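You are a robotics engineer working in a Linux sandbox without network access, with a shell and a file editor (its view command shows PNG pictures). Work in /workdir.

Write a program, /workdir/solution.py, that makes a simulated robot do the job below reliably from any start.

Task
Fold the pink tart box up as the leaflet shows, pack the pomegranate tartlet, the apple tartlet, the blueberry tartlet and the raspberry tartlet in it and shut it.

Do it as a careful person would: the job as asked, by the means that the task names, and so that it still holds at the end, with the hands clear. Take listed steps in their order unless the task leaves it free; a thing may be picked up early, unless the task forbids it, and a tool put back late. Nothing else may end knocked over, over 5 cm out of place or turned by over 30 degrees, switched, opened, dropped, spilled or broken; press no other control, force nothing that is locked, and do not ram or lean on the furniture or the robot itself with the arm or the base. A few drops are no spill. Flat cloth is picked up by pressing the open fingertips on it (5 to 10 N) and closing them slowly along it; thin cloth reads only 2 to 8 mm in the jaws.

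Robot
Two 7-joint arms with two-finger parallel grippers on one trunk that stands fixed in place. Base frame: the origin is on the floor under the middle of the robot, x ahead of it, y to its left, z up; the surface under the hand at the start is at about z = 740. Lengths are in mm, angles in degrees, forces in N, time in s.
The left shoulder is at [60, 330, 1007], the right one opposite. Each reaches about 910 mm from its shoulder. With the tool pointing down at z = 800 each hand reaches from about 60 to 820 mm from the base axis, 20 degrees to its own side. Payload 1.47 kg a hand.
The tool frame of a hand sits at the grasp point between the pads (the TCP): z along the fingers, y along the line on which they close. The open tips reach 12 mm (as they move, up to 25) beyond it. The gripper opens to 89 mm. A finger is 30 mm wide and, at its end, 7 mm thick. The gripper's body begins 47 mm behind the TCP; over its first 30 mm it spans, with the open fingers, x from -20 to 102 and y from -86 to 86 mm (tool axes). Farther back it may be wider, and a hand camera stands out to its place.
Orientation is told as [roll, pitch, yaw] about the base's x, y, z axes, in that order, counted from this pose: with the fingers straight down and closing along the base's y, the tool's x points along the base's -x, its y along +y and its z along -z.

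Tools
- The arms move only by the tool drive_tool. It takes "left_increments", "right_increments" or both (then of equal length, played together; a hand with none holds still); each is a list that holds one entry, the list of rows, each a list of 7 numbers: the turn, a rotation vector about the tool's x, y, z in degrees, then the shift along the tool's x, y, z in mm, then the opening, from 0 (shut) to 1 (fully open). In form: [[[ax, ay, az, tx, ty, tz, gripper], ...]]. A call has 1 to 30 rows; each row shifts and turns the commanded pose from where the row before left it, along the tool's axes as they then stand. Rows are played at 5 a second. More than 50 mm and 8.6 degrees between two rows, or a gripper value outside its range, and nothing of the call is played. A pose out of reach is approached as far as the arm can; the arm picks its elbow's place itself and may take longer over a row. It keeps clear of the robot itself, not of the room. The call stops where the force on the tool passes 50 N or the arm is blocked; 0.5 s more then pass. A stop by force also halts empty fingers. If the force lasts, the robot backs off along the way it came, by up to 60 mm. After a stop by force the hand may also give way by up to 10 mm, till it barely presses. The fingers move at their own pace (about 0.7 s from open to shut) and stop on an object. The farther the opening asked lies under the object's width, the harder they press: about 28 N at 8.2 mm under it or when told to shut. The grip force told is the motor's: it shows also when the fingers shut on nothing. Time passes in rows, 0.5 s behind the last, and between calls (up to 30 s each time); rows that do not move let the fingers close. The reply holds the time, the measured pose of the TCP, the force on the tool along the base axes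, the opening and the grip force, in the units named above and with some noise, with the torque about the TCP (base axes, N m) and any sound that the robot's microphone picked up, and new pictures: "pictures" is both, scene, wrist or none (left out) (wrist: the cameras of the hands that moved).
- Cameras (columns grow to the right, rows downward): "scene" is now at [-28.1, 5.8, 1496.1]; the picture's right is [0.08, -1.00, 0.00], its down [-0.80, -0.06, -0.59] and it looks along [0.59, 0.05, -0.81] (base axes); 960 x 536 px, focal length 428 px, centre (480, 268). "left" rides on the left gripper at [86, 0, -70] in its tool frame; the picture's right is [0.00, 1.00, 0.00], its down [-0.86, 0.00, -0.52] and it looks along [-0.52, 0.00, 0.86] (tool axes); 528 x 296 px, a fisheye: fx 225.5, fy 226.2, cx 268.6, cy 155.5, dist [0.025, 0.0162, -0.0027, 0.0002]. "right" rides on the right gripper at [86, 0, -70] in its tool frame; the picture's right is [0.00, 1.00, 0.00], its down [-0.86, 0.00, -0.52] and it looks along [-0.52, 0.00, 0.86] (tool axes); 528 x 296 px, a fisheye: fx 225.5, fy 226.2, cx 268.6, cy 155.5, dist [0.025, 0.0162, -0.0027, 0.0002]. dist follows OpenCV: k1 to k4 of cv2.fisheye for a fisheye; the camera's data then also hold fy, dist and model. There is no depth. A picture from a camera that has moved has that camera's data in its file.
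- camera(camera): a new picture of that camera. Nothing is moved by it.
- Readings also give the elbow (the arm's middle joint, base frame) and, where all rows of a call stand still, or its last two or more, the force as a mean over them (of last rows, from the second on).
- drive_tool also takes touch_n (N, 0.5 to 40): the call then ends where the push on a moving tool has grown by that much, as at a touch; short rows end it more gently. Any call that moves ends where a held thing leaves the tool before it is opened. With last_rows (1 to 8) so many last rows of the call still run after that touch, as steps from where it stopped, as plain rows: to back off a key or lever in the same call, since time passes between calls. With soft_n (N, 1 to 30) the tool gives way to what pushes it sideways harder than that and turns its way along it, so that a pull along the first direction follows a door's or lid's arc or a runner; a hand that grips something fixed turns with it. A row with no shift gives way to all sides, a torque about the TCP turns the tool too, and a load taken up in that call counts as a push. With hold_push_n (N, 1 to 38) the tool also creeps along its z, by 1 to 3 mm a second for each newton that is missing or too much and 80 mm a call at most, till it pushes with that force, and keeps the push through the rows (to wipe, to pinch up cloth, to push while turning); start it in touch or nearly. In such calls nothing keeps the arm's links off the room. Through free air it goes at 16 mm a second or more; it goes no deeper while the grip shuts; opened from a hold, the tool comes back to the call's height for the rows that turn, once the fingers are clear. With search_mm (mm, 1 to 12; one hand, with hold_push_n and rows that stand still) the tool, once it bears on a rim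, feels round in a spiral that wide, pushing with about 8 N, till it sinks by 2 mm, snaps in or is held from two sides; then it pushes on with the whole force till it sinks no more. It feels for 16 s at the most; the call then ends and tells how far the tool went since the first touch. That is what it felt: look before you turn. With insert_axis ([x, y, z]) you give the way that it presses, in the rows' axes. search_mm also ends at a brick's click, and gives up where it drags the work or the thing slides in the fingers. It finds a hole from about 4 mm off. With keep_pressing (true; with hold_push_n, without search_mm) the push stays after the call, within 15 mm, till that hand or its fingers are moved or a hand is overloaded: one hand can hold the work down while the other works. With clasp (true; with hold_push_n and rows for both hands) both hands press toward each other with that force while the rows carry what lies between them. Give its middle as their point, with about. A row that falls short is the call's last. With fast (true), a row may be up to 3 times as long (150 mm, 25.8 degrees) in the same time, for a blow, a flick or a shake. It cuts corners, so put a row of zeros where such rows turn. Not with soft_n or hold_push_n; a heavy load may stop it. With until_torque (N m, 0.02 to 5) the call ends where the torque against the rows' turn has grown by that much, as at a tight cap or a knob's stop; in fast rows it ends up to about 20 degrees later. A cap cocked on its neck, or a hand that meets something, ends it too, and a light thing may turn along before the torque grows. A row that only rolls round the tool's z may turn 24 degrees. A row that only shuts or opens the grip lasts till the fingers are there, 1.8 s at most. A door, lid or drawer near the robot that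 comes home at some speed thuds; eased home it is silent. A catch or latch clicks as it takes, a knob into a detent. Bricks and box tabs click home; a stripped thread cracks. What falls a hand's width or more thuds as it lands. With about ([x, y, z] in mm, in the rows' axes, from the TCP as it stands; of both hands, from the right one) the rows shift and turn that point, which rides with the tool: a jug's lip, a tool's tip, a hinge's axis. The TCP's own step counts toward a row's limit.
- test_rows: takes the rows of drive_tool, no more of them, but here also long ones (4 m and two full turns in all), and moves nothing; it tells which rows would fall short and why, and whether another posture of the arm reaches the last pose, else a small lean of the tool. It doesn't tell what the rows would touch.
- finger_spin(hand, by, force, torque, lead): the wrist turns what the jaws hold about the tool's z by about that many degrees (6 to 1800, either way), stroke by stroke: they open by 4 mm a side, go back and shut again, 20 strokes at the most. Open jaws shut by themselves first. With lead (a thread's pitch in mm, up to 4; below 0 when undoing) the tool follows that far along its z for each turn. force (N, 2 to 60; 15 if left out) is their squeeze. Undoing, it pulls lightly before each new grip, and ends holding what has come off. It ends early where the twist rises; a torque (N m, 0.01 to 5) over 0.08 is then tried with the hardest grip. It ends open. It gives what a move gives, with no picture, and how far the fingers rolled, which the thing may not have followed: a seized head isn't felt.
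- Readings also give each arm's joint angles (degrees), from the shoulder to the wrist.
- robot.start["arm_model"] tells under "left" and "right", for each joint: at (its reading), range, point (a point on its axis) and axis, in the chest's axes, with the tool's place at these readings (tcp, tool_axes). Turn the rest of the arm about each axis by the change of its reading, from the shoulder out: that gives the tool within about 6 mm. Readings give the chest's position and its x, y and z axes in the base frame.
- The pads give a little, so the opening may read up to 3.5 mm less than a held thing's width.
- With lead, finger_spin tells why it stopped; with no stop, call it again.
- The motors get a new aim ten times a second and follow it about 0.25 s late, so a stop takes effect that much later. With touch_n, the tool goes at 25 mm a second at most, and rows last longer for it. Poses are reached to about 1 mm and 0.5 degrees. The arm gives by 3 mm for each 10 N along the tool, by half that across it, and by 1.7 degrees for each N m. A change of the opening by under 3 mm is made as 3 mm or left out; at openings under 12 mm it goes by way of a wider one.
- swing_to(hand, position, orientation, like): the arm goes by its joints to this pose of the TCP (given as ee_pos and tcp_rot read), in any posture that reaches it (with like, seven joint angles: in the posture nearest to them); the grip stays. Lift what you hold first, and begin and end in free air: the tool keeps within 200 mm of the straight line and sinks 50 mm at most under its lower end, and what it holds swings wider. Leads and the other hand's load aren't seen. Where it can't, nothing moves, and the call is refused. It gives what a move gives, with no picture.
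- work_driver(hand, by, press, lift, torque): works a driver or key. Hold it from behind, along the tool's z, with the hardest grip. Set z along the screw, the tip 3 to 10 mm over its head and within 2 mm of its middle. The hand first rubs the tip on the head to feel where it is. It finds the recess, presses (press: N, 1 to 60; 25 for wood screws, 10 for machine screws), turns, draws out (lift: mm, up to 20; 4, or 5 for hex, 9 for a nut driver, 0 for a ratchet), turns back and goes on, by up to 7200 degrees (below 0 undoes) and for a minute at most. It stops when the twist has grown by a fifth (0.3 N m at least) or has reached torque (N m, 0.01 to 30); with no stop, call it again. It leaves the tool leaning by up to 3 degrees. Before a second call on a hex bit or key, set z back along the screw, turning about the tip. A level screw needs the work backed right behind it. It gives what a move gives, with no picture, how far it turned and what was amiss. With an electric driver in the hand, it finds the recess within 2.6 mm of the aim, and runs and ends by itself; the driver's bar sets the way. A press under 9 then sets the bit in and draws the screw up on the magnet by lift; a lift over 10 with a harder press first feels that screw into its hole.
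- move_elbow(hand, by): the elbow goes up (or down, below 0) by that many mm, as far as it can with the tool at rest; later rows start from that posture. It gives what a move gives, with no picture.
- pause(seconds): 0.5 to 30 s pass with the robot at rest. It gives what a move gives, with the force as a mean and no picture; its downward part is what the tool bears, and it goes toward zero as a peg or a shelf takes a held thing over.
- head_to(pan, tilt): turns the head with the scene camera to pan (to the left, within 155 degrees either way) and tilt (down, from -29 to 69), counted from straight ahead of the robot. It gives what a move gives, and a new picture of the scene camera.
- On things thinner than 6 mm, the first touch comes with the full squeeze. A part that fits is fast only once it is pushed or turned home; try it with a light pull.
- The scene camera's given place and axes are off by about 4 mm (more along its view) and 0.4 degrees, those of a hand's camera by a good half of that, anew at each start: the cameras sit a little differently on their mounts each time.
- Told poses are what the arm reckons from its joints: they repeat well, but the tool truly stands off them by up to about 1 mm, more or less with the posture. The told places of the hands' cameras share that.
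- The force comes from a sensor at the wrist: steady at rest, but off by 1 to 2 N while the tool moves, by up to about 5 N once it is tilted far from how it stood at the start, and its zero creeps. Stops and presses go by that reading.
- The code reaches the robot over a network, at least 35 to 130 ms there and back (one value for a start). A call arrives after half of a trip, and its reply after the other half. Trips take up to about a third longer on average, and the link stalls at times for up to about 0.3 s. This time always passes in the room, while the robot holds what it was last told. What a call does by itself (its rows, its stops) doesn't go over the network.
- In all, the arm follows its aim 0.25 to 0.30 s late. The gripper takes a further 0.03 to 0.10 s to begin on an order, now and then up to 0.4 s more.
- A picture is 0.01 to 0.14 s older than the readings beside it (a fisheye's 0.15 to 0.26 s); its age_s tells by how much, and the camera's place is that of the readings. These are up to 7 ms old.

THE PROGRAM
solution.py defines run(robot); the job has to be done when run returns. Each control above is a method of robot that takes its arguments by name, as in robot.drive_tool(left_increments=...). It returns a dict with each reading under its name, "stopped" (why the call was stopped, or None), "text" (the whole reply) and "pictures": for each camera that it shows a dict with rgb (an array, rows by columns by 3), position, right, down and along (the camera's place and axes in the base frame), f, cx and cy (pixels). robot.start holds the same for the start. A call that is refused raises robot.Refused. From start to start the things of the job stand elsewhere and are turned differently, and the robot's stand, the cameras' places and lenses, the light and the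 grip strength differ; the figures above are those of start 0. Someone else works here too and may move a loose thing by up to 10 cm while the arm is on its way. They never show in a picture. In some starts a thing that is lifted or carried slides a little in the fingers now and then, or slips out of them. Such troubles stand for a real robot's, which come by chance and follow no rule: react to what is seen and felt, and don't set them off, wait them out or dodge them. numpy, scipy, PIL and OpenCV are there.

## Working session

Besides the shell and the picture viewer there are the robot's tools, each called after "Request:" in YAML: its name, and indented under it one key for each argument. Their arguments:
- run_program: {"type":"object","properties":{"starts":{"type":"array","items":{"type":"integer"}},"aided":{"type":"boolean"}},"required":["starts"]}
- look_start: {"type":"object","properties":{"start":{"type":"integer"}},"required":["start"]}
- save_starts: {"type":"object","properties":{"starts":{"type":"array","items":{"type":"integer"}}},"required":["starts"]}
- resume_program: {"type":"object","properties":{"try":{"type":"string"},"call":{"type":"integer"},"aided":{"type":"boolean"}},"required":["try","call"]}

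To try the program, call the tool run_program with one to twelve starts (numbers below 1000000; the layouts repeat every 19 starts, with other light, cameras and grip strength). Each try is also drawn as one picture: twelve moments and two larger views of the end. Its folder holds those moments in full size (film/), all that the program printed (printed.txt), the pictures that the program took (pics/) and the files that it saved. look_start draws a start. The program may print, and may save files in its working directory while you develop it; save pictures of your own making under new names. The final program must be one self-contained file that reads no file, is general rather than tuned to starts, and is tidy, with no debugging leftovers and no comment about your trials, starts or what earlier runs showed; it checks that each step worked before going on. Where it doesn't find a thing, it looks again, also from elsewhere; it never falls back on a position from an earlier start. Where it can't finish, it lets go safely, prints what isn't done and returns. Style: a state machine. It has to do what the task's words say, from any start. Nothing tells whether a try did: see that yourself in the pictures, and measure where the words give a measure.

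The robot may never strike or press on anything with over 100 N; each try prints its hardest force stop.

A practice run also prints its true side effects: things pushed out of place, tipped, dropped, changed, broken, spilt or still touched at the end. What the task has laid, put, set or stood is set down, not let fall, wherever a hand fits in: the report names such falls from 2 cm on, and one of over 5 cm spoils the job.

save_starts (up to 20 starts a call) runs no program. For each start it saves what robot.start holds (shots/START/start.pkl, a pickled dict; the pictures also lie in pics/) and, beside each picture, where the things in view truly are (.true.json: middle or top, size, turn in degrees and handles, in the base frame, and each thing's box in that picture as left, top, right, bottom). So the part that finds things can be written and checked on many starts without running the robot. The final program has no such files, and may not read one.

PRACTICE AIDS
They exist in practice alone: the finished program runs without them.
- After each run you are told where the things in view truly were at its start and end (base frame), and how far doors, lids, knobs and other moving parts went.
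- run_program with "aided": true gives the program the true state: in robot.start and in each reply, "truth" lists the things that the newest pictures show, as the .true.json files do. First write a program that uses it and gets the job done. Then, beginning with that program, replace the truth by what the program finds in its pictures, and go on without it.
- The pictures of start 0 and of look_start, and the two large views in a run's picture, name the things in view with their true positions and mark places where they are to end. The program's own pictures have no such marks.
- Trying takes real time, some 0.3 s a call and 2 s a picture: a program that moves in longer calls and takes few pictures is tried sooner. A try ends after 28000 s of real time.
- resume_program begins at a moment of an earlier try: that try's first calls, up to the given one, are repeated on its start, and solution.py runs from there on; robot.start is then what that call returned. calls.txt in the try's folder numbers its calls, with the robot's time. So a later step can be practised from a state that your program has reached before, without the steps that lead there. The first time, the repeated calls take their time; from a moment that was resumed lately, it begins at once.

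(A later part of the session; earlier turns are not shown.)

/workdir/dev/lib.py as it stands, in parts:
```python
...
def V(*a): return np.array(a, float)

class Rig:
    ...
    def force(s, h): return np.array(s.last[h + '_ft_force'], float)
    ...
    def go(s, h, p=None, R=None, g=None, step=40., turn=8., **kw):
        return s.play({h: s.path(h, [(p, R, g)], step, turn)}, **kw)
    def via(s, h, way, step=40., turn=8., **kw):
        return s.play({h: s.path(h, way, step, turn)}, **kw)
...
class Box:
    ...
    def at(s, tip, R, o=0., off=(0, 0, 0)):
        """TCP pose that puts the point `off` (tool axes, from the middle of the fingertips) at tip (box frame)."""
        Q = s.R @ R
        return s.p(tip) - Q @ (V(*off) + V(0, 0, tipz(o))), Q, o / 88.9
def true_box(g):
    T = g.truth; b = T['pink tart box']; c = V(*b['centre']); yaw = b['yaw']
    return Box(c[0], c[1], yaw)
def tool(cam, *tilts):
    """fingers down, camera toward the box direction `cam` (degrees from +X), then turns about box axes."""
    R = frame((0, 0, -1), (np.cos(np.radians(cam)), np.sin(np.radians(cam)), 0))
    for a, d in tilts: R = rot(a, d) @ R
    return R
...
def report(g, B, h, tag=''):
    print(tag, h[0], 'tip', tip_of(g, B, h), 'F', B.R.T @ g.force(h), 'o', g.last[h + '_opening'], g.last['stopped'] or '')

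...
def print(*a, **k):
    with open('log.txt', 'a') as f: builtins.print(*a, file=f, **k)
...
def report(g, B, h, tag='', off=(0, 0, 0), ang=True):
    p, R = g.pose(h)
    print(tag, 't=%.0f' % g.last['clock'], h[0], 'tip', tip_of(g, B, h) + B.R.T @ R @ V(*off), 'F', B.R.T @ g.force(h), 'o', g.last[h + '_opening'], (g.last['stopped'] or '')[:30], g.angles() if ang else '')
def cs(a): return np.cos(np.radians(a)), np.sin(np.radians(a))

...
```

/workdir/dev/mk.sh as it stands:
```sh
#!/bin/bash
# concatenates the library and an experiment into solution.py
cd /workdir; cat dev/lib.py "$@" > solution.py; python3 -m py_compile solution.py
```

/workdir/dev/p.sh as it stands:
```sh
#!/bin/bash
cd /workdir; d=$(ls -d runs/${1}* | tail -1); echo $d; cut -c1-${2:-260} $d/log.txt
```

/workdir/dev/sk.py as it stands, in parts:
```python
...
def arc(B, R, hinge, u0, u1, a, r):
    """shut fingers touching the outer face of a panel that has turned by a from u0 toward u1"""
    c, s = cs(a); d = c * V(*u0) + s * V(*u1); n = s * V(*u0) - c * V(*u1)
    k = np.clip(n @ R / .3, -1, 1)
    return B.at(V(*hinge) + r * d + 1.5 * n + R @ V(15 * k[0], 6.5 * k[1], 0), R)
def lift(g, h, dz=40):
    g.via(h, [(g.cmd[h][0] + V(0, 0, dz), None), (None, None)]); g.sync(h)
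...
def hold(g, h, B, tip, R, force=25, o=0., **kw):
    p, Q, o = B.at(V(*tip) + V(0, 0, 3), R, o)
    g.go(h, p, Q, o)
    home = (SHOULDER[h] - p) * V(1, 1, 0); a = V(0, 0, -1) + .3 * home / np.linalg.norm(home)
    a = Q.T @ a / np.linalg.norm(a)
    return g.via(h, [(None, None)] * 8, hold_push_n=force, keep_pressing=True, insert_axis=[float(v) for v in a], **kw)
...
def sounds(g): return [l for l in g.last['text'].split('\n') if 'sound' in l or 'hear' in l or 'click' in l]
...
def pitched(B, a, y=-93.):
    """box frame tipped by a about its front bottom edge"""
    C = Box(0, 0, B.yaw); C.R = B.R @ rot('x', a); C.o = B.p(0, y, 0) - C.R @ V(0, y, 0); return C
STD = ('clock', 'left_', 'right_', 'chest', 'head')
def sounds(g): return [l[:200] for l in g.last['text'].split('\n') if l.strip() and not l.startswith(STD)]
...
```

```bash
cd /workdir
cat > dev/e13.py <<'E'
RH = tool(0, ('x', -15)); RP = tool(0, ('x', 15)); RV = tool(0); RA = tool(0, ('x', -45))
def grab(g, B):
    g.via('right', [B.at((0, -88.3, 80), RV, 40), B.at((0, -88.3, 20), RV, 40)] + [B.at((0, -88.3, 20), RV, 2)] * 4); report(g, B, 'right', 'grab', ang=False)
def under(g, B, x, y):
    g.via('left', [B.at((x, y + 55, 60), RA), B.at((x, y + 55, 7), RA)])
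    g.via('right', [pitched(B, 9).at((0, -88.3, 20), RV, 2)] * 3, turn=3)
    g.go('left', *B.at((x, y, 7), RA), step=20)
    g.via('right', [B.at((0, -88.3, 19), RV, 2)] * 3, turn=3, pictures='both'); report(g, B, 'left', 'under')
def pin(g, B, x, y):
    g.via('right', [B.at((0, -88.3, 20), RV, 40)] * 3 + [B.at((0, -88.3, 80), RV, 40), B.at((x, y, 80), RP, 0), B.at((x, y, 30), RP, 0)])
    g.go('right', *B.at((x, y, 8), RP), step=10)
    hold(g, 'right', B, (x, y, 3), RP, 20, pictures='both'); report(g, B, 'right', 'hold')
def run(robot):
    g = Rig(robot); print(robot.start['text']); B = true_box(g); report(g, B, 'left', 'start'); report(g, B, 'right', 'start')
    g.grip['right'] = 2 / 88.9; g.grip['left'] = 0
    lift(g, 'left', 70)
    B = Box(450, -162, 0)
    g.via('right', [B.at((0, -88.3, 20), RV, 2)] * 3, pictures='both'); B = true_box(g); report(g, B, 'right', 'placed')
    h = 'left'
    under(g, B, 0, 345); pin(g, B, 0, 205)
    F = lambda a: arc(B, tool(0, ('x', -np.interp(a, (40, 120), (45, 15)))), (0, 315.7, 1.5), (0, 1, 0), (0, 0, 1), a, 30)
    g.via(h, [F(a) for a in (40, 55, 70, 85, 100, 115, 130, 145, 160)] + [F(172)] * 15 + [F(a) for a in (140, 110, 80, 60)] + [B.at((0, 350, 60), RH)], pictures='both'); report(g, B, h, 'flap')
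    for s in (1, -1):
        lift(g, 'right', 80); B = true_box(g); grab(g, B)
        under(g, B, s * 120, 285); pin(g, B, s * 40, 185)
        W = lambda a, y=268: arc(B, RH, (s * 82, y, 1.5), (s, 0, 0), (0, 0, 1), a, 30)
        g.via(h, [B.at((s * 108, 280, 10), RA), B.at((s * 112, 268, 16), RH)], pictures='wrist'); report(g, B, h, 'beside')
        g.via(h, [W(a) for a in (70, 85, 100, 115, 130, 145, 160)] + [W(170)] * 15, pictures='wrist'); report(g, B, h, 'wing')
        g.via(h, [W(a) for a in (140, 110, 80, 60)] + [B.at((s * 125, 275, 70), RH)], pictures='both'); report(g, B, h, 'free')
    lift(g, 'right', 80); B = true_box(g); grab(g, B)
    under(g, B, 0, 298)
    for way in (range(10, 46, 5), range(50, 71, 5), range(75, 96, 5)):
        g.via(h, [arc(B, tool(0, ('x', -np.interp(a, (0, 45, 90), (45, 45, 30)))), (0, 91.6, 1.5), (0, 1, 0), (0, 0, 1), a, np.interp(a, (0, 45, 90), (207, 205, 198))) for a in way] + [(None, None)], pictures='both'); report(g, B, h, 'lid')
E
dev/mk.sh dev/sk.py dev/e13.py
```

```text
(no output)
```

Request:
resume_program:
  try: "019_start0"
  call: 85
  aided: true

```text
start 0: the program ran to its end; ended at 339 s after 47 calls; force stops 1, the hardest at 54 N; side effects: tart box front is still touched; tart box inner is still touched; tart box lid is still touched; picture: runs/022_start0/film.png
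truly, at the start (base frame, mm): pink tart box middle [473.0, -86.0, 741.0], turned -3.0 degrees; pomegranate tartlet middle [685.0, 151.0, 761.0], turned -86.0 degrees; pink tart box inside top [473.0, -84.0, 743.0], turned -3.0 degrees; apple tartlet middle [692.0, 59.0, 761.0], turned -46.0 degrees; blueberry tartlet middle [699.0, -32.0, 761.0], turned -6.0 degrees; raspberry tartlet middle [706.0, -124.0, 761.0], turned 34.0 degrees; pink tart box left lid wing middle [383.0, 152.0, 741.0], turned to 0.0 degrees (shut 90.0, open 0.0); pink tart box lid middle [485.0, 143.0, 741.0], turned to 0.0 degrees (shut 90.0, open 0.0); pink tart box lid flap middle [491.0, 251.0, 741.0], turned to 0.0 degrees (shut 90.0, open 0.0); pink tart box back wall middle [479.0, 31.0, 741.0], turned to -0.0 degrees (shut 90.0, open 0.0); pink tart box left back ear middle [367.0, 37.0, 741.0], turned to 0.0 degrees (shut 90.0, open 0.0); lolly stick middle [570.0, 360.0, 795.0], turned -90.0 degrees; pink tart box front wall middle [466.0, -203.0, 741.0], turned to -0.0 degrees (shut 90.0, open 0.0); pink tart box wall top middle [465.0, -232.0, 741.0], turned to -0.0 degrees (shut 90.0, open 0.0); pink tart box left front ear middle [354.0, -197.0, 741.0], turned to -0.0 degrees (shut 90.0, open 0.0); pink tart box right lid wing middle [587.0, 141.0, 741.0], turned to 0.0 degrees (shut 90.0, open 0.0)
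truly, at the end (base frame, mm): pink tart box middle [462.0, -194.0, 742.0], turned -3.0 degrees; pomegranate tartlet middle [685.0, 151.0, 761.0], turned -86.0 degrees; pink tart box inside top [462.0, -193.0, 743.0], turned -3.0 degrees; apple tartlet middle [692.0, 59.0, 761.0], turned -46.0 degrees; blueberry tartlet middle [699.0, -32.0, 761.0], turned -6.0 degrees; raspberry tartlet middle [706.0, -124.0, 761.0], turned 34.0 degrees; pink tart box wall top middle [458.0, -283.0, 793.0], turned to 81.2 degrees (shut 90.0, open 0.0); pink tart box inner wall middle [458.0, -280.0, 768.0], turned to 99.3 degrees (shut 90.0, open 0.0); pink tart box front wall middle [458.0, -286.0, 767.0], turned to 89.8 degrees (shut 90.0, open 0.0); pink tart box lid flap middle [465.0, -146.0, 960.0], turned to 95.1 degrees (shut 90.0, open 0.0); pink tart box right front ear middle [515.0, -286.0, 767.0], turned to 89.6 degrees (shut 90.0, open 0.0); pink tart box lid middle [466.0, -113.0, 879.0], turned to 10.7 degrees (shut 90.0, open 0.0); pink tart box right lid wing middle [554.0, -136.0, 880.0], turned to 70.3 degrees (shut 90.0, open 0.0); pink tart box left lid wing middle [373.0, -126.0, 880.0], turned to 60.2 degrees (shut 90.0, open 0.0); pink tart box right side middle [548.0, -199.0, 768.0], turned to 90.7 degrees (shut 90.0, open 0.0); pink tart box left side middle [375.0, -190.0, 767.0], turned to 88.9 degrees (shut 90.0, open 0.0)
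truly, parts that move: pink tart box left lid wing turns from 90 (shut) to 0 (open) degrees: 0 at the start, 0 to 82.1 on the way, 60.2 at the end; pink tart box lid turns from 90 (shut) to 0 (open) degrees: 0 at the start, -1.3 to 12.7 on the way, 10.7 at the end; pink tart box lid flap turns from 90 (shut) to 0 (open) degrees: 0 at the start, 0 to 99.3 on the way, 95.1 at the end; pink tart box back wall turns from 90 (shut) to 0 (open) degrees: -0 at the start, -0.6 to 4.1 on the way, -0 at the end; pink tart box left back ear turns from 90 (shut) to 0 (open) degrees: 0 at the start, 0 to 92.2 on the way, 91.9 at the end; pink tart box front wall turns from 90 (shut) to 0 (open) degrees: -0 at the start, -0 to 90.5 on the way, 89.8 at the end; pink tart box wall top turns from 90 (shut) to 0 (open) degrees: -0 at the start, -0 to 81.2 on the way, 81.2 at the end; pink tart box left front ear turns from 90 (shut) to 0 (open) degrees: -0 at the start, -0 to 89.6 on the way, 89.6 at the end
```

```bash
cd /workdir; dev/p.sh
```

```text
runs/022_start0
clock: 236.6
left_ee_pos: [508.2, -98.5, 773.7]
left_tcp_rot: [15.1, 0.3, 179.9]
left_ft_force: [-0.7, -0.5, -0.2]
left_mean force: [-0.5, -0.12, -0.6]
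left_moment: [0.03, 0.0, -0.02]
left_opening: 0.0
left_finger_force: 20.3
left_joint angles: [26.3, 38.5, 16.8, 101.9, 2.3, 31.0, 36.6]
left_elbow: [252.0, 217.9, 1205.0]
right_ee_pos: [449.2, -251.0, 781.7]
right_tcp_rot: [0.3, 0.0, 179.8]
right_ft_force: [0.8, -0.3, 0.0]
right_mean force: [0.76, -0.65, 0.01]
right_moment: [0.1, 0.03, -0.06]
right_opening: 9.8
right_finger_force: 20.9
right_joint angles: [18.8, 7.2, -7.0, 144.0, 1.2, 28.9, 10.9]
right_elbow: [145.9, -308.0, 1291.1]
left joints allow a turn about the tool's z of: [250.0, -170.0]
chest position: [-0.1, 0.1, 1007.2]
chest axes: [[1.0, 0.0, 0.0], [0.0, 1.0, 0.0], [0.0, 0.0, 1.0]]
head pan, tilt: [4.6, 53.8]
stops so far: 1, the hardest at 50 N
start t=237 l tip [58.3 57.2 10.3] F [-0.7 -0.5 -0.2] o 0.0  front=90 inner=103 Lbe=92 Lfe=90 L=89 Rbe=161 Rfe=90 R=91 top=77 | [450.0, -162.0, 742.0] 0.0 0
start t=237 r tip [ -0.8 -89.1  16.9] F [ 0.8 -0.3  0. ] o 9.8  front=90 inner=103 Lbe=92 Lfe=90 L=89 Rbe=161 Rfe=90 R=91 top=77 | [450.0, -162.0, 742.0] 0.0 0
placed t=239 r tip [ -0.9 -89.   19.7] F [-0.1 -0.3 -0.7] o 9.8  back=-1 front=90 inner=104 Lbe=92 Lfe=90 L=89 Rbe=88 Rfe=90 R=91 top=77 | [451.0, -161.0, 744.0] 0.0 0
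under t=247 l tip [ -1.1 345.3   6.9] F [ 0.6  0.9 -0.6] o 0.0  back=-1 front=90 inner=103 Lbe=92 Lfe=90 L=89 lid=4 Rbe=88 Rfe=90 R=91 top=77 | [451.0, -160.0, 742.0] 0.0 0
hold t=256 r tip [ -1.3 207.1   2.7] F [-2.6 -2.1 21.5] o 0.0  front=90 inner=103 Lbe=92 Lfe=90 L=89 flap=40 Rbe=88 Rfe=90 R=91 top=77 | [451.0, -163.0, 741.0] 0.0 0
flap t=264 l tip [ -0.4 350.2  60.1] F [ 0.3 -0.1 -0.1] o 0.0  front=90 inner=103 Lbe=92 Lfe=90 L=89 flap=95 Rbe=88 Rfe=90 R=91 top=77 | [451.0, -163.0, 742.0] 0.0 0
grab t=269 r tip [ -0.9 -88.4  19. ] F [ 0.1 -0.3  0. ] o 9.8  
under t=275 l tip [119.4 285.7   6.4] F [ 0.8  1.2 -0.7] o 0.0  front=90 inner=101 Lbe=92 Lfe=90 L=89 lid=5 flap=95 Rbe=88 Rfe=90 R=91 top=79 | [452.0, -163.0, 742.0] 0.0 0
hold t=284 r tip [ 40.6 184.4   8.9] F [-5.3 -4.6 22.9] o 0.0  front=90 inner=101 Lbe=92 Lfe=90 L=89 lid=8 flap=95 Rbe=88 Rfe=90 Rw=13 R=91 top=79 | [450.0, -167.0, 741.0] 0.0 0
beside t=286 l tip [120.1 283.8  15.2] F [ 9.8 18.8 -3.9] o 0.0  front=90 inner=101 Lbe=92 Lfe=90 L=89 lid=6 flap=95 Rbe=88 Rfe=90 Rw=46 R=91 top=79 | [441.0, -174.0, 742.0] -4.0 0
wing t=291 l tip [ 76. 263.  25.] F [14.1  2.2 15.8] o 0.0  front=90 inner=101 Lbe=92 Lfe=90 L=89 flap=95 Rbe=88 Rfe=90 Rw=126 R=91 top=79 | [448.0, -173.0, 742.0] 1.0 0
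free t=293 l tip [123.7 275.4  69.9] F [ 0.3 -0.2 -0.4] o 0.0  front=90 inner=101 Lbe=92 Lfe=90 L=89 flap=95 Rbe=88 Rfe=90 Rw=70 R=91 top=79 | [448.0, -172.0, 742.0] 1.0 0
grab t=298 r tip [ -0.6 -88.7  18.8] F [-0.1 -0.5 -0.2] o 9.8  
under t=305 l tip [-121.3  283.8    6.4] F [ 0.6  0.9 -0.9] o 0.0  front=90 inner=100 Lbe=92 Lfe=90 L=89 lid=5 flap=95 Rbe=88 Rfe=90 Rw=70 R=91 top=80 | [449.0, -172.0, 742.0] 1.0 0
hold t=313 r tip [-39.7 185.7   6.7] F [-3.8 -2.6 21.7] o 0.0  front=90 inner=100 Lbe=92 Lfe=90 Lw=21 L=89 lid=5 flap=95 Rbe=88 Rfe=90 Rw=70 R=91 top=80 | [451.0, -176.0, 742.0] 1.0 0
beside t=315 l tip [-117.9  274.6   11.3] F [-5.5 14.8 -4. ] o 0.0  front=90 inner=98 Lbe=92 Lfe=90 Lw=47 L=89 lid=2 flap=95 Rbe=88 Rfe=90 Rw=70 R=91 top=81 | [476.0, -185.0, 742.0] 6.0 0
wing t=318 l tip [-70.7 261.8  23.2] F [-0.6  0.  -0.8] o 0.0 stopped in row 10 (left hand): front=90 inner=98 Lbe=92 Lfe=90 Lw=82 L=89 flap=95 Rbe=88 Rfe=90 Rw=70 R=91 top=81 | [463.0, -195.0, 742.0] -3.0 0
free t=320 l tip [-124.7  275.6   69.9] F [ 0.3 -0.2 -0.5] o 0.0  front=90 inner=98 Lbe=92 Lfe=90 Lw=60 L=89 flap=95 Rbe=88 Rfe=90 Rw=70 R=91 top=81 | [462.0, -195.0, 742.0] -3.0 0
grab t=325 r tip [  0.1 -88.   19.4] F [-0.1 -0.5  0. ] o 9.8  
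under t=332 l tip [  0.3 298.2   7.4] F [ 0.7  0.5 -0.7] o 0.0  front=90 inner=99 Lbe=92 Lfe=90 Lw=60 L=89 lid=5 flap=95 Rbe=88 Rfe=90 Rw=70 R=91 top=81 | [462.0, -195.0, 742.0] -3.0 0
lid t=335 l tip [ -0.  241.5 141.2] F [ 1.1  1.  -1.3] o 0.0  front=90 inner=99 Lbe=92 Lfe=90 Lw=60 L=89 lid=13 flap=95 Rbe=88 Rfe=90 Rw=70 R=91 top=81 | [462.0, -194.0, 744.0] -3.0 1
lid t=337 l tip [  0.5 167.  186.3] F [ 0.8  0.7 -0.6] o 0.0  front=90 inner=99 Lbe=92 Lfe=90 Lw=60 L=89 lid=12 flap=95 Rbe=88 Rfe=90 Rw=70 R=91 top=81 | [462.0, -194.0, 743.0] -3.0 1
lid t=338 l tip [  0.5  81.2 195.6] F [ 0.9  1.1 -0.9] o 0.0  front=90 inner=99 Lbe=92 Lfe=90 Lw=60 L=89 lid=11 flap=95 Rbe=88 Rfe=90 Rw=70 R=91 top=81 | [462.0, -194.0, 742.0] -3.0 0
```

```bash
cd /workdir
cat > dev/e14.py <<'E'
RH = tool(0, ('x', -15)); RP = tool(0, ('x', 28)); RV = tool(0); RA = tool(0, ('x', -45))
def grab(g, B):
    g.via('right', [B.at((0, -88.3, 80), RV, 40), B.at((0, -88.3, 20), RV, 40)] + [B.at((0, -88.3, 20), RV, 2)] * 4); report(g, B, 'right', 'grab', ang=False)
def under(g, B, x, y):
    g.via('left', [B.at((x, y + 55, 60), RA), B.at((x, y + 55, 7), RA)])
    g.via('right', [pitched(B, 8).at((0, -88.3, 20), RV, 2)] * 3, turn=3)
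    g.go('left', *B.at((x, y, 7), RA), step=20)
    g.via('right', [B.at((0, -88.3, 19), RV, 2)] * 3, turn=3, pictures='both'); report(g, B, 'left', 'under')
def pin(g, B, x, y):
    g.via('right', [B.at((0, -88.3, 20), RV, 40)] * 3 + [B.at((0, -88.3, 80), RV, 40), B.at((x, y, 80), RP, 0), B.at((x, y, 30), RP, 0)])
    g.go('right', *B.at((x, y, 10), RP), step=10)
    hold(g, 'right', B, (x, y, 4), RP, 28, pictures='both'); report(g, B, 'right', 'hold')
def run(robot):
    g = Rig(robot); B = true_box(g)
    g.grip['right'] = 2 / 88.9; g.grip['left'] = 0
    lift(g, 'left', 70)
    B = Box(450, -162, 0)
    g.via('right', [B.at((0, -88.3, 19), RV, 2)] * 3, pictures='wrist'); B = true_box(g); report(g, B, 'right', 'placed')
    h = 'left'
    under(g, B, 0, 345); pin(g, B, 0, 203)
    F = lambda a: arc(B, tool(0, ('x', -np.interp(a, (40, 120), (45, 15)))), (0, 315.7, 1.5), (0, 1, 0), (0, 0, 1), a, 30)
    g.via(h, [F(a) for a in (40, 55, 70, 85, 100, 115, 130, 145, 160)] + [F(172)] * 15 + [F(a) for a in (140, 110, 80, 60)] + [B.at((0, 350, 60), RH)], pictures='wrist'); report(g, B, h, 'flap')
    for s in (1, -1):
        lift(g, 'right', 80); B = true_box(g); grab(g, B)
        under(g, B, s * 120, 285); pin(g, B, s * 30, 203); B = true_box(g)
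        RW = tool(0, ('x', -20))
        W = lambda a, y=263: arc(B, RW, (s * 82, y, 1.5), (s, 0, 0), (0, 0, 1), a, 31)
        g.via(h, [B.at((s * x, y, z), RA) for x, y, z in ((115, 285, 11), (109, 285, 15), (103, 284, 17), (98, 282, 19), (98, 282, 19))], pictures='wrist'); report(g, B, h, 'upright')
        g.via(h, [B.at((s * 102, 272, 22), tool(0, ('x', -35))), B.at((s * 102, 263, 26), RW)], pictures='wrist'); report(g, B, h, 'beside')
        g.via(h, [W(a) for a in (100, 115, 130, 145, 160)] + [W(172)] * 15, pictures='wrist'); report(g, B, h, 'wing')
        g.via(h, [W(a) for a in (140, 110, 80, 60)] + [B.at((s * 125, 275, 70), RH)], pictures='both'); report(g, B, h, 'free')
    lift(g, 'right', 80); B = true_box(g); grab(g, B)
    under(g, B, 0, 298)
    g.via(h, [arc(B, tool(0, ('x', -np.interp(a, (0, 45, 90), (45, 45, 30)))), (0, 91.6, 1.5), (0, 1, 0), (0, 0, 1), a, np.interp(a, (0, 45, 90), (207, 205, 200))) for a in range(10, 96, 5)] + [(None, None)], pictures='both'); report(g, B, h, 'lid')
    RB = tool(0, ('x', 40))
    g.via('right', [B.at((0, -88.3, 20), RV, 40)] * 3 + [B.at((0, -88.3, 75), RV, 40), B.at((0, -110, 75), RB, 0), B.at((0, -100, 62), RB, 0), (None, None)])
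    g.via('right', [(None, None)] * 6, hold_push_n=8, keep_pressing=True, insert_axis=[0, 0, 1], pictures='both') if 0 else g.via('right', [B.at((0, -93, 52.5), RB, 0)] * 2, pictures='both')
    report(g, B, 'right', 'backstop'); B = true_box(g)
    C = lambda a: arc(B, tool(0, ('x', -np.interp(a, (95, 140), (30, 15)))), (0, 91.6, 52.4), (0, 1, 0), (0, 0, 1), a, 148)
    for way in ((100, 105, 110, 115, 120, 125, 130), (135, 140, 145, 150), (155, 160), (163, 166), (169, 172), (175, 178), (180, 181)):
        g.via(h, [C(a) for a in way + way[-1:]], pictures='both'); report(g, B, h, f'shut {way[-1]}'); print(sounds(g), g.force('right'))
    g.via(h, [(g.cmd[h][0] + V(0, 0, 5), None)] * 2, pictures='wrist'); report(g, B, h, 'eased'); print(sounds(g))
    g.via(h, [(g.cmd[h][0] + V(0, 0, 50), None)] * 2, step=10, pictures='both'); report(g, B, h, 'released'); print(sounds(g))
E
dev/mk.sh dev/sk.py dev/e14.py
```

```text
(no output)
```

Request:
resume_program:
  try: "019_start0"
  call: 85
  aided: true

```text
start 0: the program ran to its end; ended at 356 s after 58 calls; force stops 0; side effects: none; picture: runs/023_start0/film.png
truly, at the start (base frame, mm): pink tart box middle [473.0, -86.0, 741.0], turned -3.0 degrees; pomegranate tartlet middle [685.0, 151.0, 761.0], turned -86.0 degrees; pink tart box inside top [473.0, -84.0, 743.0], turned -3.0 degrees; apple tartlet middle [692.0, 59.0, 761.0], turned -46.0 degrees; blueberry tartlet middle [699.0, -32.0, 761.0], turned -6.0 degrees; raspberry tartlet middle [706.0, -124.0, 761.0], turned 34.0 degrees; pink tart box left lid wing middle [383.0, 152.0, 741.0], turned to 0.0 degrees (shut 90.0, open 0.0); pink tart box lid middle [485.0, 143.0, 741.0], turned to 0.0 degrees (shut 90.0, open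 0.0); pink tart box lid flap middle [491.0, 251.0, 741.0], turned to 0.0 degrees (shut 90.0, open 0.0); pink tart box back wall middle [479.0, 31.0, 741.0], turned to -0.0 degrees (shut 90.0, open 0.0); pink tart box left back ear middle [367.0, 37.0, 741.0], turned to 0.0 degrees (shut 90.0, open 0.0); lolly stick middle [570.0, 360.0, 795.0], turned -90.0 degrees; pink tart box front wall middle [466.0, -203.0, 741.0], turned to -0.0 degrees (shut 90.0, open 0.0); pink tart box wall top middle [465.0, -232.0, 741.0], turned to -0.0 degrees (shut 90.0, open 0.0); pink tart box left front ear middle [354.0, -197.0, 741.0], turned to -0.0 degrees (shut 90.0, open 0.0); pink tart box right lid wing middle [587.0, 141.0, 741.0], turned to 0.0 degrees (shut 90.0, open 0.0)
truly, at the end (base frame, mm): pink tart box middle [449.0, -388.0, 741.0], turned -1.0 degrees; pomegranate tartlet middle [685.0, 151.0, 761.0], turned -86.0 degrees; pink tart box inside top [449.0, -386.0, 743.0], turned -1.0 degrees; apple tartlet middle [692.0, 59.0, 761.0], turned -46.0 degrees; blueberry tartlet middle [699.0, -32.0, 761.0], turned -6.0 degrees; raspberry tartlet middle [706.0, -124.0, 761.0], turned 34.0 degrees; pink tart box back wall middle [451.0, -274.0, 754.0], turned to 28.4 degrees (shut 90.0, open 0.0); pink tart box left back ear middle [392.0, -299.0, 768.0], turned to 91.7 degrees (shut 90.0, open 0.0); pink tart box right back ear middle [508.0, -300.0, 767.0], turned to 88.5 degrees (shut 90.0, open 0.0); pink tart box lid middle [453.0, -175.0, 806.0], turned to -1.0 degrees (shut 90.0, open 0.0); pink tart box right side middle [535.0, -390.0, 767.0], turned to 90.7 degrees (shut 90.0, open 0.0); pink tart box left side middle [362.0, -386.0, 767.0], turned to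 88.9 degrees (shut 90.0, open 0.0); pink tart box left lid wing middle [369.0, -179.0, 825.0], turned to 82.5 degrees (shut 90.0, open 0.0); pink tart box right lid wing middle [537.0, -182.0, 825.0], turned to 83.9 degrees (shut 90.0, open 0.0); pink tart box wall top middle [447.0, -476.0, 793.0], turned to 81.1 degrees (shut 90.0, open 0.0); pink tart box inner wall middle [447.0, -473.0, 768.0], turned to 98.0 degrees (shut 90.0, open 0.0)
truly, parts that move: pink tart box left lid wing turns from 90 (shut) to 0 (open) degrees: 0 at the start, 0 to 146.7 on the way, 82.5 at the end; pink tart box lid turns from 90 (shut) to 0 (open) degrees: 0 at the start, -1.2 to 10.8 on the way, -1 at the end; pink tart box lid flap turns from 90 (shut) to 0 (open) degrees: 0 at the start, 0 to 99.8 on the way, 95.2 at the end; pink tart box back wall turns from 90 (shut) to 0 (open) degrees: -0 at the start, -0.1 to 28.4 on the way, 28.4 at the end; pink tart box left back ear turns from 90 (shut) to 0 (open) degrees: 0 at the start, 0 to 92.2 on the way, 91.7 at the end; pink tart box front wall turns from 90 (shut) to 0 (open) degrees: -0 at the start, -0 to 90 on the way, 90 at the end; pink tart box wall top turns from 90 (shut) to 0 (open) degrees: -0 at the start, -0 to 81.2 on the way, 81.1 at the end; pink tart box left front ear turns from 90 (shut) to 0 (open) degrees: -0 at the start, -0 to 89.6 on the way, 89.6 at the end
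```

```bash
cd /workdir; dev/p.sh
```

```text
runs/023_start0
placed t=239 r tip [ -0.8 -88.9  18. ] F [-0.3 -0.3 -0.3] o 9.8  front=90 inner=103 Lbe=92 Lfe=90 L=89 Rbe=88 Rfe=90 R=91 top=77 | [451.0, -161.0, 742.0] 0.0 0
under t=247 l tip [ -1.2 344.8   6.2] F [ 0.4  0.6 -0.7] o 0.0  front=90 inner=103 Lbe=92 Lfe=90 L=89 lid=4 Rbe=88 Rfe=90 R=91 top=77 | [450.0, -160.0, 743.0] 0.0 0
hold t=255 r tip [ -1.4 205.1   3.1] F [-3.7 -1.6 30.9] o 0.0  front=90 inner=103 Lbe=92 Lfe=90 L=89 flap=40 Rbe=88 Rfe=90 R=91 top=77 | [451.0, -163.0, 742.0] 0.0 0
flap t=264 l tip [ -0.5 350.7  60.2] F [ 0.2 -0.5 -0.9] o 0.0  front=90 inner=103 Lbe=92 Lfe=90 L=89 flap=95 Rbe=88 Rfe=90 R=91 top=77 | [451.0, -163.0, 742.0] 0.0 0
grab t=269 r tip [ -0.6 -88.5  19.3] F [ 0.  -0.3  0.1] o 9.8  
under t=276 l tip [119.4 285.6   7.2] F [ 1.1  1.  -0.8] o 0.0  front=90 inner=101 Lbe=92 Lfe=90 L=89 lid=5 flap=95 Rbe=88 Rfe=90 R=91 top=80 | [452.0, -164.0, 742.0] 0.0 0
hold t=284 r tip [ 32.1 202.8   3. ] F [-2.6 -2.3 30.5] o 0.0  front=90 inner=101 Lbe=92 Lfe=90 L=89 flap=95 Rbe=88 Rfe=90 Rw=42 R=91 top=80 | [450.0, -168.0, 742.0] -1.0 0
upright t=286 l tip [100.4 285.2  19.8] F [ 5.5  2.8 -0.4] o 0.0  front=90 inner=101 Lbe=92 Lfe=90 L=89 flap=95 Rbe=88 Rfe=90 Rw=86 R=91 top=80 | [450.0, -168.0, 742.0] -1.0 0
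beside t=288 l tip [102.7 263.2  26.6] F [ 3.3  1.1 -0.4] o 0.0  front=90 inner=101 Lbe=92 Lfe=90 L=89 flap=95 Rbe=88 Rfe=90 Rw=84 R=91 top=80 | [450.0, -168.0, 742.0] -1.0 0
wing t=292 l tip [ 70.5 258.6  19.9] F [13.5  0.9  8.6] o 0.0  front=90 inner=101 Lbe=92 Lfe=90 L=89 flap=95 Rbe=88 Rfe=90 Rw=149 R=91 top=80 | [450.0, -168.0, 742.0] -1.0 0
free t=295 l tip [124.5 275.1  69.3] F [ 0.8 -0.2 -0.2] o 0.0  front=90 inner=101 Lbe=92 Lfe=90 L=89 flap=95 Rbe=88 Rfe=90 Rw=84 R=91 top=80 | [450.0, -168.0, 742.0] -1.0 0
grab t=300 r tip [  0.2 -88.1  19.5] F [ 0.  -0.5 -0.2] o 9.8  
under t=308 l tip [-120.4  284.5    7. ] F [ 0.7  1.  -0.9] o 0.0  front=90 inner=100 Lbe=92 Lfe=90 L=89 lid=5 flap=95 Rbe=88 Rfe=90 Rw=84 R=91 top=80 | [449.0, -170.0, 742.0] -1.0 0
hold t=316 r tip [-29.2 202.4   3.3] F [-3.4 -4.3 31.6] o 0.0  front=90 inner=100 Lbe=92 Lfe=90 Lw=36 L=89 flap=95 Rbe=88 Rfe=90 Rw=84 R=91 top=80 | [454.0, -175.0, 742.0] 0.0 0
upright t=318 l tip [-101.   281.1   18.4] F [-3.1  3.3 -1.5] o 0.0  front=90 inner=100 Lbe=92 Lfe=90 Lw=83 L=89 flap=95 Rbe=88 Rfe=90 Rw=84 R=91 top=80 | [456.0, -175.0, 742.0] 0.0 0
beside t=319 l tip [-104.9  261.8   25.1] F [-2.6  1.3 -0.3] o 0.0  front=90 inner=98 Lbe=92 Lfe=90 Lw=79 L=89 flap=95 Rbe=88 Rfe=90 Rw=84 R=91 top=80 | [456.0, -175.0, 742.0] 0.0 0
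wing t=324 l tip [-66.9 255.8  18.5] F [-23.7   7.5  31.5] o 0.0  front=90 inner=98 Lbe=92 Lfe=90 Lw=147 L=89 flap=95 Rbe=88 Rfe=90 Rw=84 R=91 top=80 | [454.0, -178.0, 742.0] -1.0 0
free t=326 l tip [-125.3  274.1   70. ] F [ 0.2  0.  -0.8] o 0.0  front=90 inner=98 Lbe=92 Lfe=90 Lw=83 L=89 flap=95 Rbe=88 Rfe=90 Rw=84 R=91 top=80 | [454.0, -178.0, 742.0] -1.0 0
grab t=331 r tip [ -2.  -88.7  19.1] F [-0.1 -0.4 -0.1] o 9.8  
under t=337 l tip [ -0.5 297.3   7.4] F [ 0.8  1.2 -0.8] o 0.0  front=90 inner=99 Lbe=92 Lfe=90 Lw=82 L=89 lid=6 flap=95 Rbe=88 Rfe=90 Rw=84 R=91 top=81 | [455.0, -178.0, 742.0] -2.0 0
lid t=342 l tip [  0.4  80.5 198. ] F [ 0.4  0.8 -0.5] o 0.0  front=90 inner=99 Lbe=92 Lfe=90 Lw=82 L=89 lid=11 flap=95 Rbe=88 Rfe=90 Rw=84 R=91 top=81 | [455.0, -178.0, 742.0] -2.0 0
backstop t=346 r tip [ -2.2 -92.7  51.9] F [ 0.7 -0.6 -0.8] o 0.0  back=28 front=90 inner=99 Lbe=92 Lfe=90 Lw=82 L=89 lid=-1 flap=95 Rbe=88 Rfe=90 Rw=84 R=91 top=81 | [449.0, -388.0, 741.0] -1.0 0
  !! ['left hand out of reach, approached as far as the arm can: row 9 (row 9: the arm would meet the other arm; short by 12.0 mm and 2.0 degrees)']
shut 130 t=349 l tip [  3.1  50.9 191.1] F [-1.8 11.   3.8] o 0.0  back=28 front=90 inner=98 Lbe=92 Lfe=90 Lw=82 L=89 lid=-1 flap=95 Rbe=88 Rfe=90 Rw=84 R=91 top=81 | [449.0, -388.0, 741.0] -1.0 0
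['left hand out of reach, approached as far as the arm can: row 9 (row 9: the arm would meet the other arm; short by 12.0 mm and 2.0 degrees)', "left joints allow a turn about the tool's z of: [0.0, -130.0]", 'stops so far: 1, the hardest at 50 N'] [  2.5 -11.
  !! ['left hand out of reach, approached as far as the arm can: row 1 (row 1: the arm would meet the other arm; short by 34.0 mm and 4.0 degrees)']
shut 150 t=350 l tip [  3.1  50.9 191. ] F [-1.7 10.9  3.6] o 0.0  back=28 front=90 inner=98 Lbe=92 Lfe=90 Lw=82 L=89 lid=-1 flap=95 Rbe=88 Rfe=90 Rw=84 R=91 top=81 | [449.0, -388.0, 741.0] -1.0 0
['left hand out of reach, approached as far as the arm can: row 1 (row 1: the arm would meet the other arm; short by 34.0 mm and 4.0 degrees)', "left joints allow a turn about the tool's z of: [0.0, -130.0]", 'stops so far: 1, the hardest at 50 N'] [  2.7 -11.
  !! ['left hand out of reach, approached as far as the arm can: row 1 (row 1: the arm would meet the other arm; short by 40.0 mm and 3.0 degrees)']
shut 160 t=350 l tip [  3.1  50.9 191. ] F [-1.7 11.1  3.6] o 0.0  back=28 front=90 inner=98 Lbe=92 Lfe=90 Lw=82 L=89 lid=-1 flap=95 Rbe=88 Rfe=90 Rw=84 R=91 top=81 | [449.0, -388.0, 741.0] -1.0 0
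['left hand out of reach, approached as far as the arm can: row 1 (row 1: the arm would meet the other arm; short by 40.0 mm and 3.0 degrees)', "left joints allow a turn about the tool's z of: [0.0, -130.0]", 'stops so far: 1, the hardest at 50 N'] [  2.6 -11.
  !! ['left hand out of reach, approached as far as the arm can: row 1 (row 1: the arm would meet the other arm; short by 35.0 mm and 2.0 degrees)']
shut 166 t=351 l tip [  3.2  50.9 191. ] F [-1.9 10.9  3.6] o 0.0  back=28 front=90 inner=98 Lbe=92 Lfe=90 Lw=82 L=89 lid=-1 flap=95 Rbe=88 Rfe=90 Rw=84 R=91 top=81 | [449.0, -388.0, 741.0] -1.0 0
['left hand out of reach, approached as far as the arm can: row 1 (row 1: the arm would meet the other arm; short by 35.0 mm and 2.0 degrees)', "left joints allow a turn about the tool's z of: [0.0, -130.0]", 'stops so far: 1, the hardest at 50 N'] [  2.6 -11.
  !! ['left hand out of reach, approached as far as the arm can: row 1 (row 1: the arm would meet the other arm; short by 38.0 mm and 2.0 degrees)']
shut 172 t=352 l tip [  3.2  50.9 191. ] F [-1.6 11.   3.8] o 0.0  back=28 front=90 inner=98 Lbe=92 Lfe=90 Lw=82 L=89 lid=-1 flap=95 Rbe=88 Rfe=90 Rw=84 R=91 top=81 | [449.0, -388.0, 741.0] -1.0 0
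['left hand out of reach, approached as far as the arm can: row 1 (row 1: the arm would meet the other arm; short by 38.0 mm and 2.0 degrees)', "left joints allow a turn about the tool's z of: [0.0, -130.0]", 'stops so far: 1, the hardest at 50 N'] [  2.6 -11.
  !! ['left hand out of reach, approached as far as the arm can: row 1 (row 1: the arm would meet the other arm; short by 33.0 mm and 2.0 degrees)']
shut 178 t=353 l tip [  3.2  50.9 191. ] F [-1.8 10.9  3.6] o 0.0  back=28 front=90 inner=98 Lbe=92 Lfe=90 Lw=82 L=89 lid=-1 flap=95 Rbe=88 Rfe=90 Rw=84 R=91 top=81 | [449.0, -388.0, 741.0] -1.0 0
['left hand out of reach, approached as far as the arm can: row 1 (row 1: the arm would meet the other arm; short by 33.0 mm and 2.0 degrees)', "left joints allow a turn about the tool's z of: [0.0, -130.0]", 'stops so far: 1, the hardest at 50 N'] [  2.6 -11.
  !! ['left hand out of reach, approached as far as the arm can: row 1 (row 1: the arm would meet the other arm; short by 36.0 mm and 2.0 degrees)']
shut 181 t=354 l tip [  3.2  50.9 191. ] F [-1.8 10.9  3.6] o 0.0  back=28 front=90 inner=98 Lbe=92 Lfe=90 Lw=82 L=89 lid=-1 flap=95 Rbe=88 Rfe=90 Rw=84 R=91 top=81 | [449.0, -388.0, 741.0] -1.0 0
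['left hand out of reach, approached as far as the arm can: row 1 (row 1: the arm would meet the other arm; short by 36.0 mm and 2.0 degrees)', "left joints allow a turn about the tool's z of: [0.0, -130.0]", 'stops so far: 1, the hardest at 50 N'] [  2.7 -11.
  !! ['left hand out of reach, approached as far as the arm can: row 1 (row 1: the arm would meet the other arm; short by 4.0 mm and 0.0 degrees)']
eased t=355 l tip [  3.2  50.9 191. ] F [-1.6 11.   3.5] o 0.0  back=28 front=90 inner=98 Lbe=92 Lfe=90 Lw=82 L=89 lid=-1 flap=95 Rbe=88 Rfe=90 Rw=84 R=91 top=81 | [449.0, -388.0, 741.0] -1.0 0
['left hand out of reach, approached as far as the arm can: row 1 (row 1: the arm would meet the other arm; short by 4.0 mm and 0.0 degrees)', "left joints allow a turn about the tool's z of: [0.0, -130.0]", 'stops so far: 1, the hardest at 50 N']
  !! ['left hand out of reach, approached as far as the arm can: row 1 (row 1: the arm would meet the other arm; short by 10.0 mm and 0.0 degrees)']
released t=356 l tip [  3.2  50.9 191. ] F [-1.8 10.9  3.7] o 0.0  back=28 front=90 inner=98 Lbe=92 Lfe=90 Lw=82 L=89 lid=-1 flap=95 Rbe=88 Rfe=90 Rw=84 R=91 top=81 | [449.0, -388.0, 741.0] -1.0 0
['left hand out of reach, approached as far as the arm can: row 1 (row 1: the arm would meet the other arm; short by 10.0 mm and 0.0 degrees)', "left joints allow a turn about the tool's z of: [0.0, -130.0]", 'stops so far: 1, the hardest at 50 N']
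```

```bash
cd /workdir; python3 dev/sheet.py scene -s=-14:-8 -c 2 -w 800 --crop 240,120,840,420; tail -32 runs/023_start0/calls.txt | head -24 | tr '\n' ';'
```

```text
runs/023_start0 ['144_scene', '148_scene', '152_scene', '158_scene', '159_scene', '161_scene']
112 296.1 s drive_tool;113 300.3 s drive_tool;114 303.5 s drive_tool;115 305.1 s drive_tool;116 306.4 s drive_tool;117 308.0 s drive_tool;118 311.9 s drive_tool;119 312.9 s drive_tool;120 313.7 s drive_tool;121 316.0 s drive_tool;122 317.6 s drive_tool;123 319.1 s drive_tool;124 323.7 s drive_tool;125 325.6 s drive_tool;126 326.8 s drive_tool;127 331.1 s drive_tool;128 332.9 s drive_tool;129 334.5 s drive_tool;130 335.8 s drive_tool;131 337.4 s drive_tool;132 341.9 s drive_tool;133 345.3 s drive_tool;134 346.4 s drive_tool;135 348.8 s drive_tool;
```

View /workdir/v/a.png

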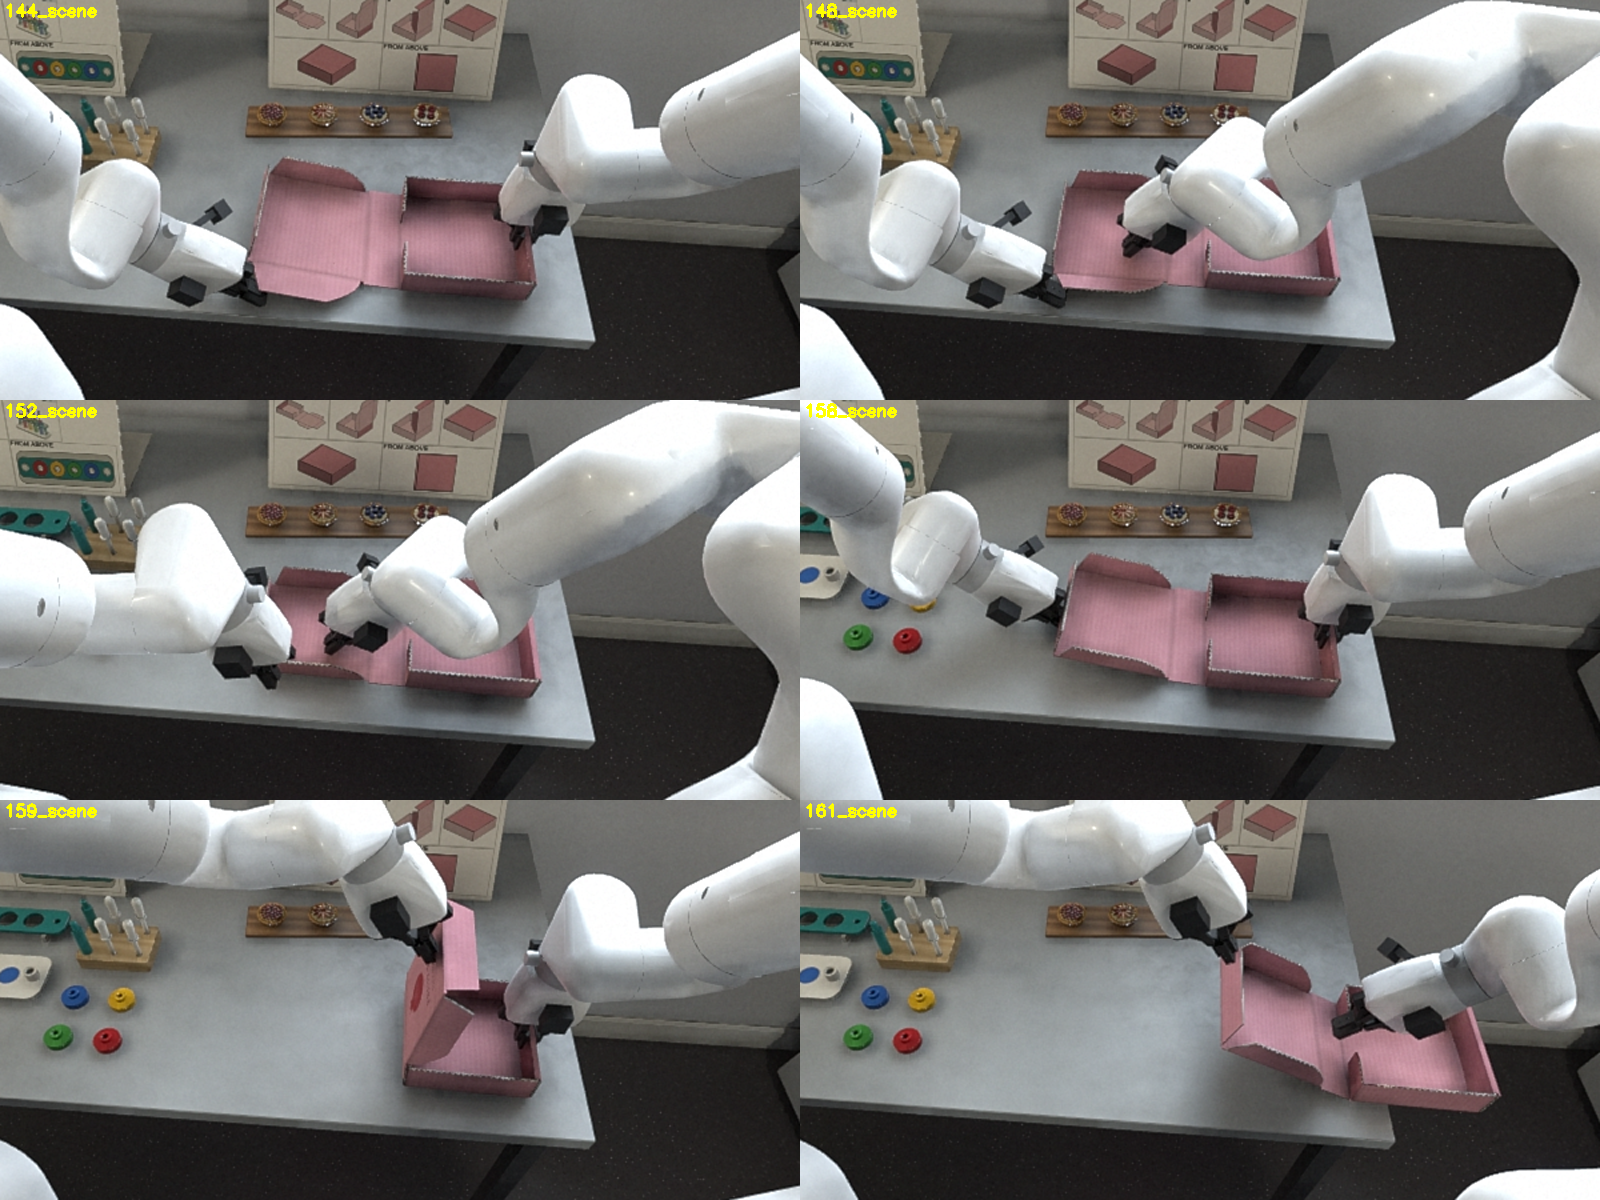

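```bash
cd /workdir
python3 - <<'E'
s=open('/workdir/dev/e14.py').read()
s=s.replace("pin(g, B, s * 30, 203)","pin(g, B, s * 12, 203)")
s=s.replace("pictures='both'); report(g, B, 'left', 'under')","); report(g, B, 'left', 'under', ang=False)")
i=s.index("    g.via(h, [arc(B, tool(0, ('x', -np.interp(a, (0, 45, 90)")
s=s[:i]+'''    U = lambda a, r=None: arc(B, tool(0, ('x', -np.interp(a, (0, 45, 90), (45, 45, 30)))), (0, 91.6, 1.5), (0, 1, 0), (0, 0, 1), a, r or np.interp(a, (0, 45, 90), (207, 205, 200)))
    g.via(h, [U(a) for a in range(10, 101, 5)] + [(None, None)] * 15, pictures='both'); report(g, B, h, 'lid')
    g.via(h, [U(a) for a in range(95, 29, -5)] + [(None, None)], pictures='both'); report(g, B, h, 'free'); print(g.truth['pink tart box lid'])
    RB = tool(0, ('x', 35))
    g.via('right', [B.at((0, -88.3, 20), RV, 40)] * 3 + [B.at((0, -88.3, 75), RV, 40), B.at((0, -110, 75), RB, 0), B.at((0, -95, 64), RB, 0), (None, None)], pictures='both')
    B = true_box(g)
    hold(g, 'right', B, (0, -94, 55), RB, 18, pictures='both'); report(g, B, 'right', 'backstop'); B = true_box(g)
    g.via(h, [U(a, 180) for a in range(30, 91, 5)] + [(None, None)], pictures='both'); report(g, B, h, 'up')
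    def C(a, b):
        c = cs(b); return arc(B, tool(0, ('x', -np.interp(a, (95, 140), (30, 20)))), (0, 91.6 + 51.1 * c[0], 1.5 + 51.1 * c[1]), (0, 1, 0), (0, 0, 1), a, 129)
    for way, b in (((95, 100, 105, 110, 115, 120, 125, 130), 84), ((135, 140, 145, 150), 83), ((155, 160), 83), ((163, 166), 83), ((169, 172), 83), ((175, 177), 86), ((179, 180), 90), ((181, 182), 93)):
        g.via(h, [C(a, b) for a in way + way[-1:]], pictures='both'); report(g, B, h, f'shut {way[-1]}'); print(sounds(g), g.force('right'), g.truth['pink tart box lid']['pivot'])
    g.via(h, [C(179, 90)] * 2, pictures='both'); report(g, B, h, 'eased'); print(sounds(g))
    g.via(h, [(g.cmd[h][0] + V(0, 0, 50), None)] * 2, step=10, pictures='both'); report(g, B, h, 'released'); print(sounds(g), g.truth['pink tart box lid']['pivot'])
'''
open('/workdir/dev/e15.py','w').write(s)
s=open('/workdir/dev/sk.py').read().replace("'chest', 'head')","'chest', 'head', 'left joints', 'right joints', 'stops so')")
open('/workdir/dev/sk.py','w').write(s)
E
dev/mk.sh dev/sk.py dev/e15.py
```

```text
(no output)
```

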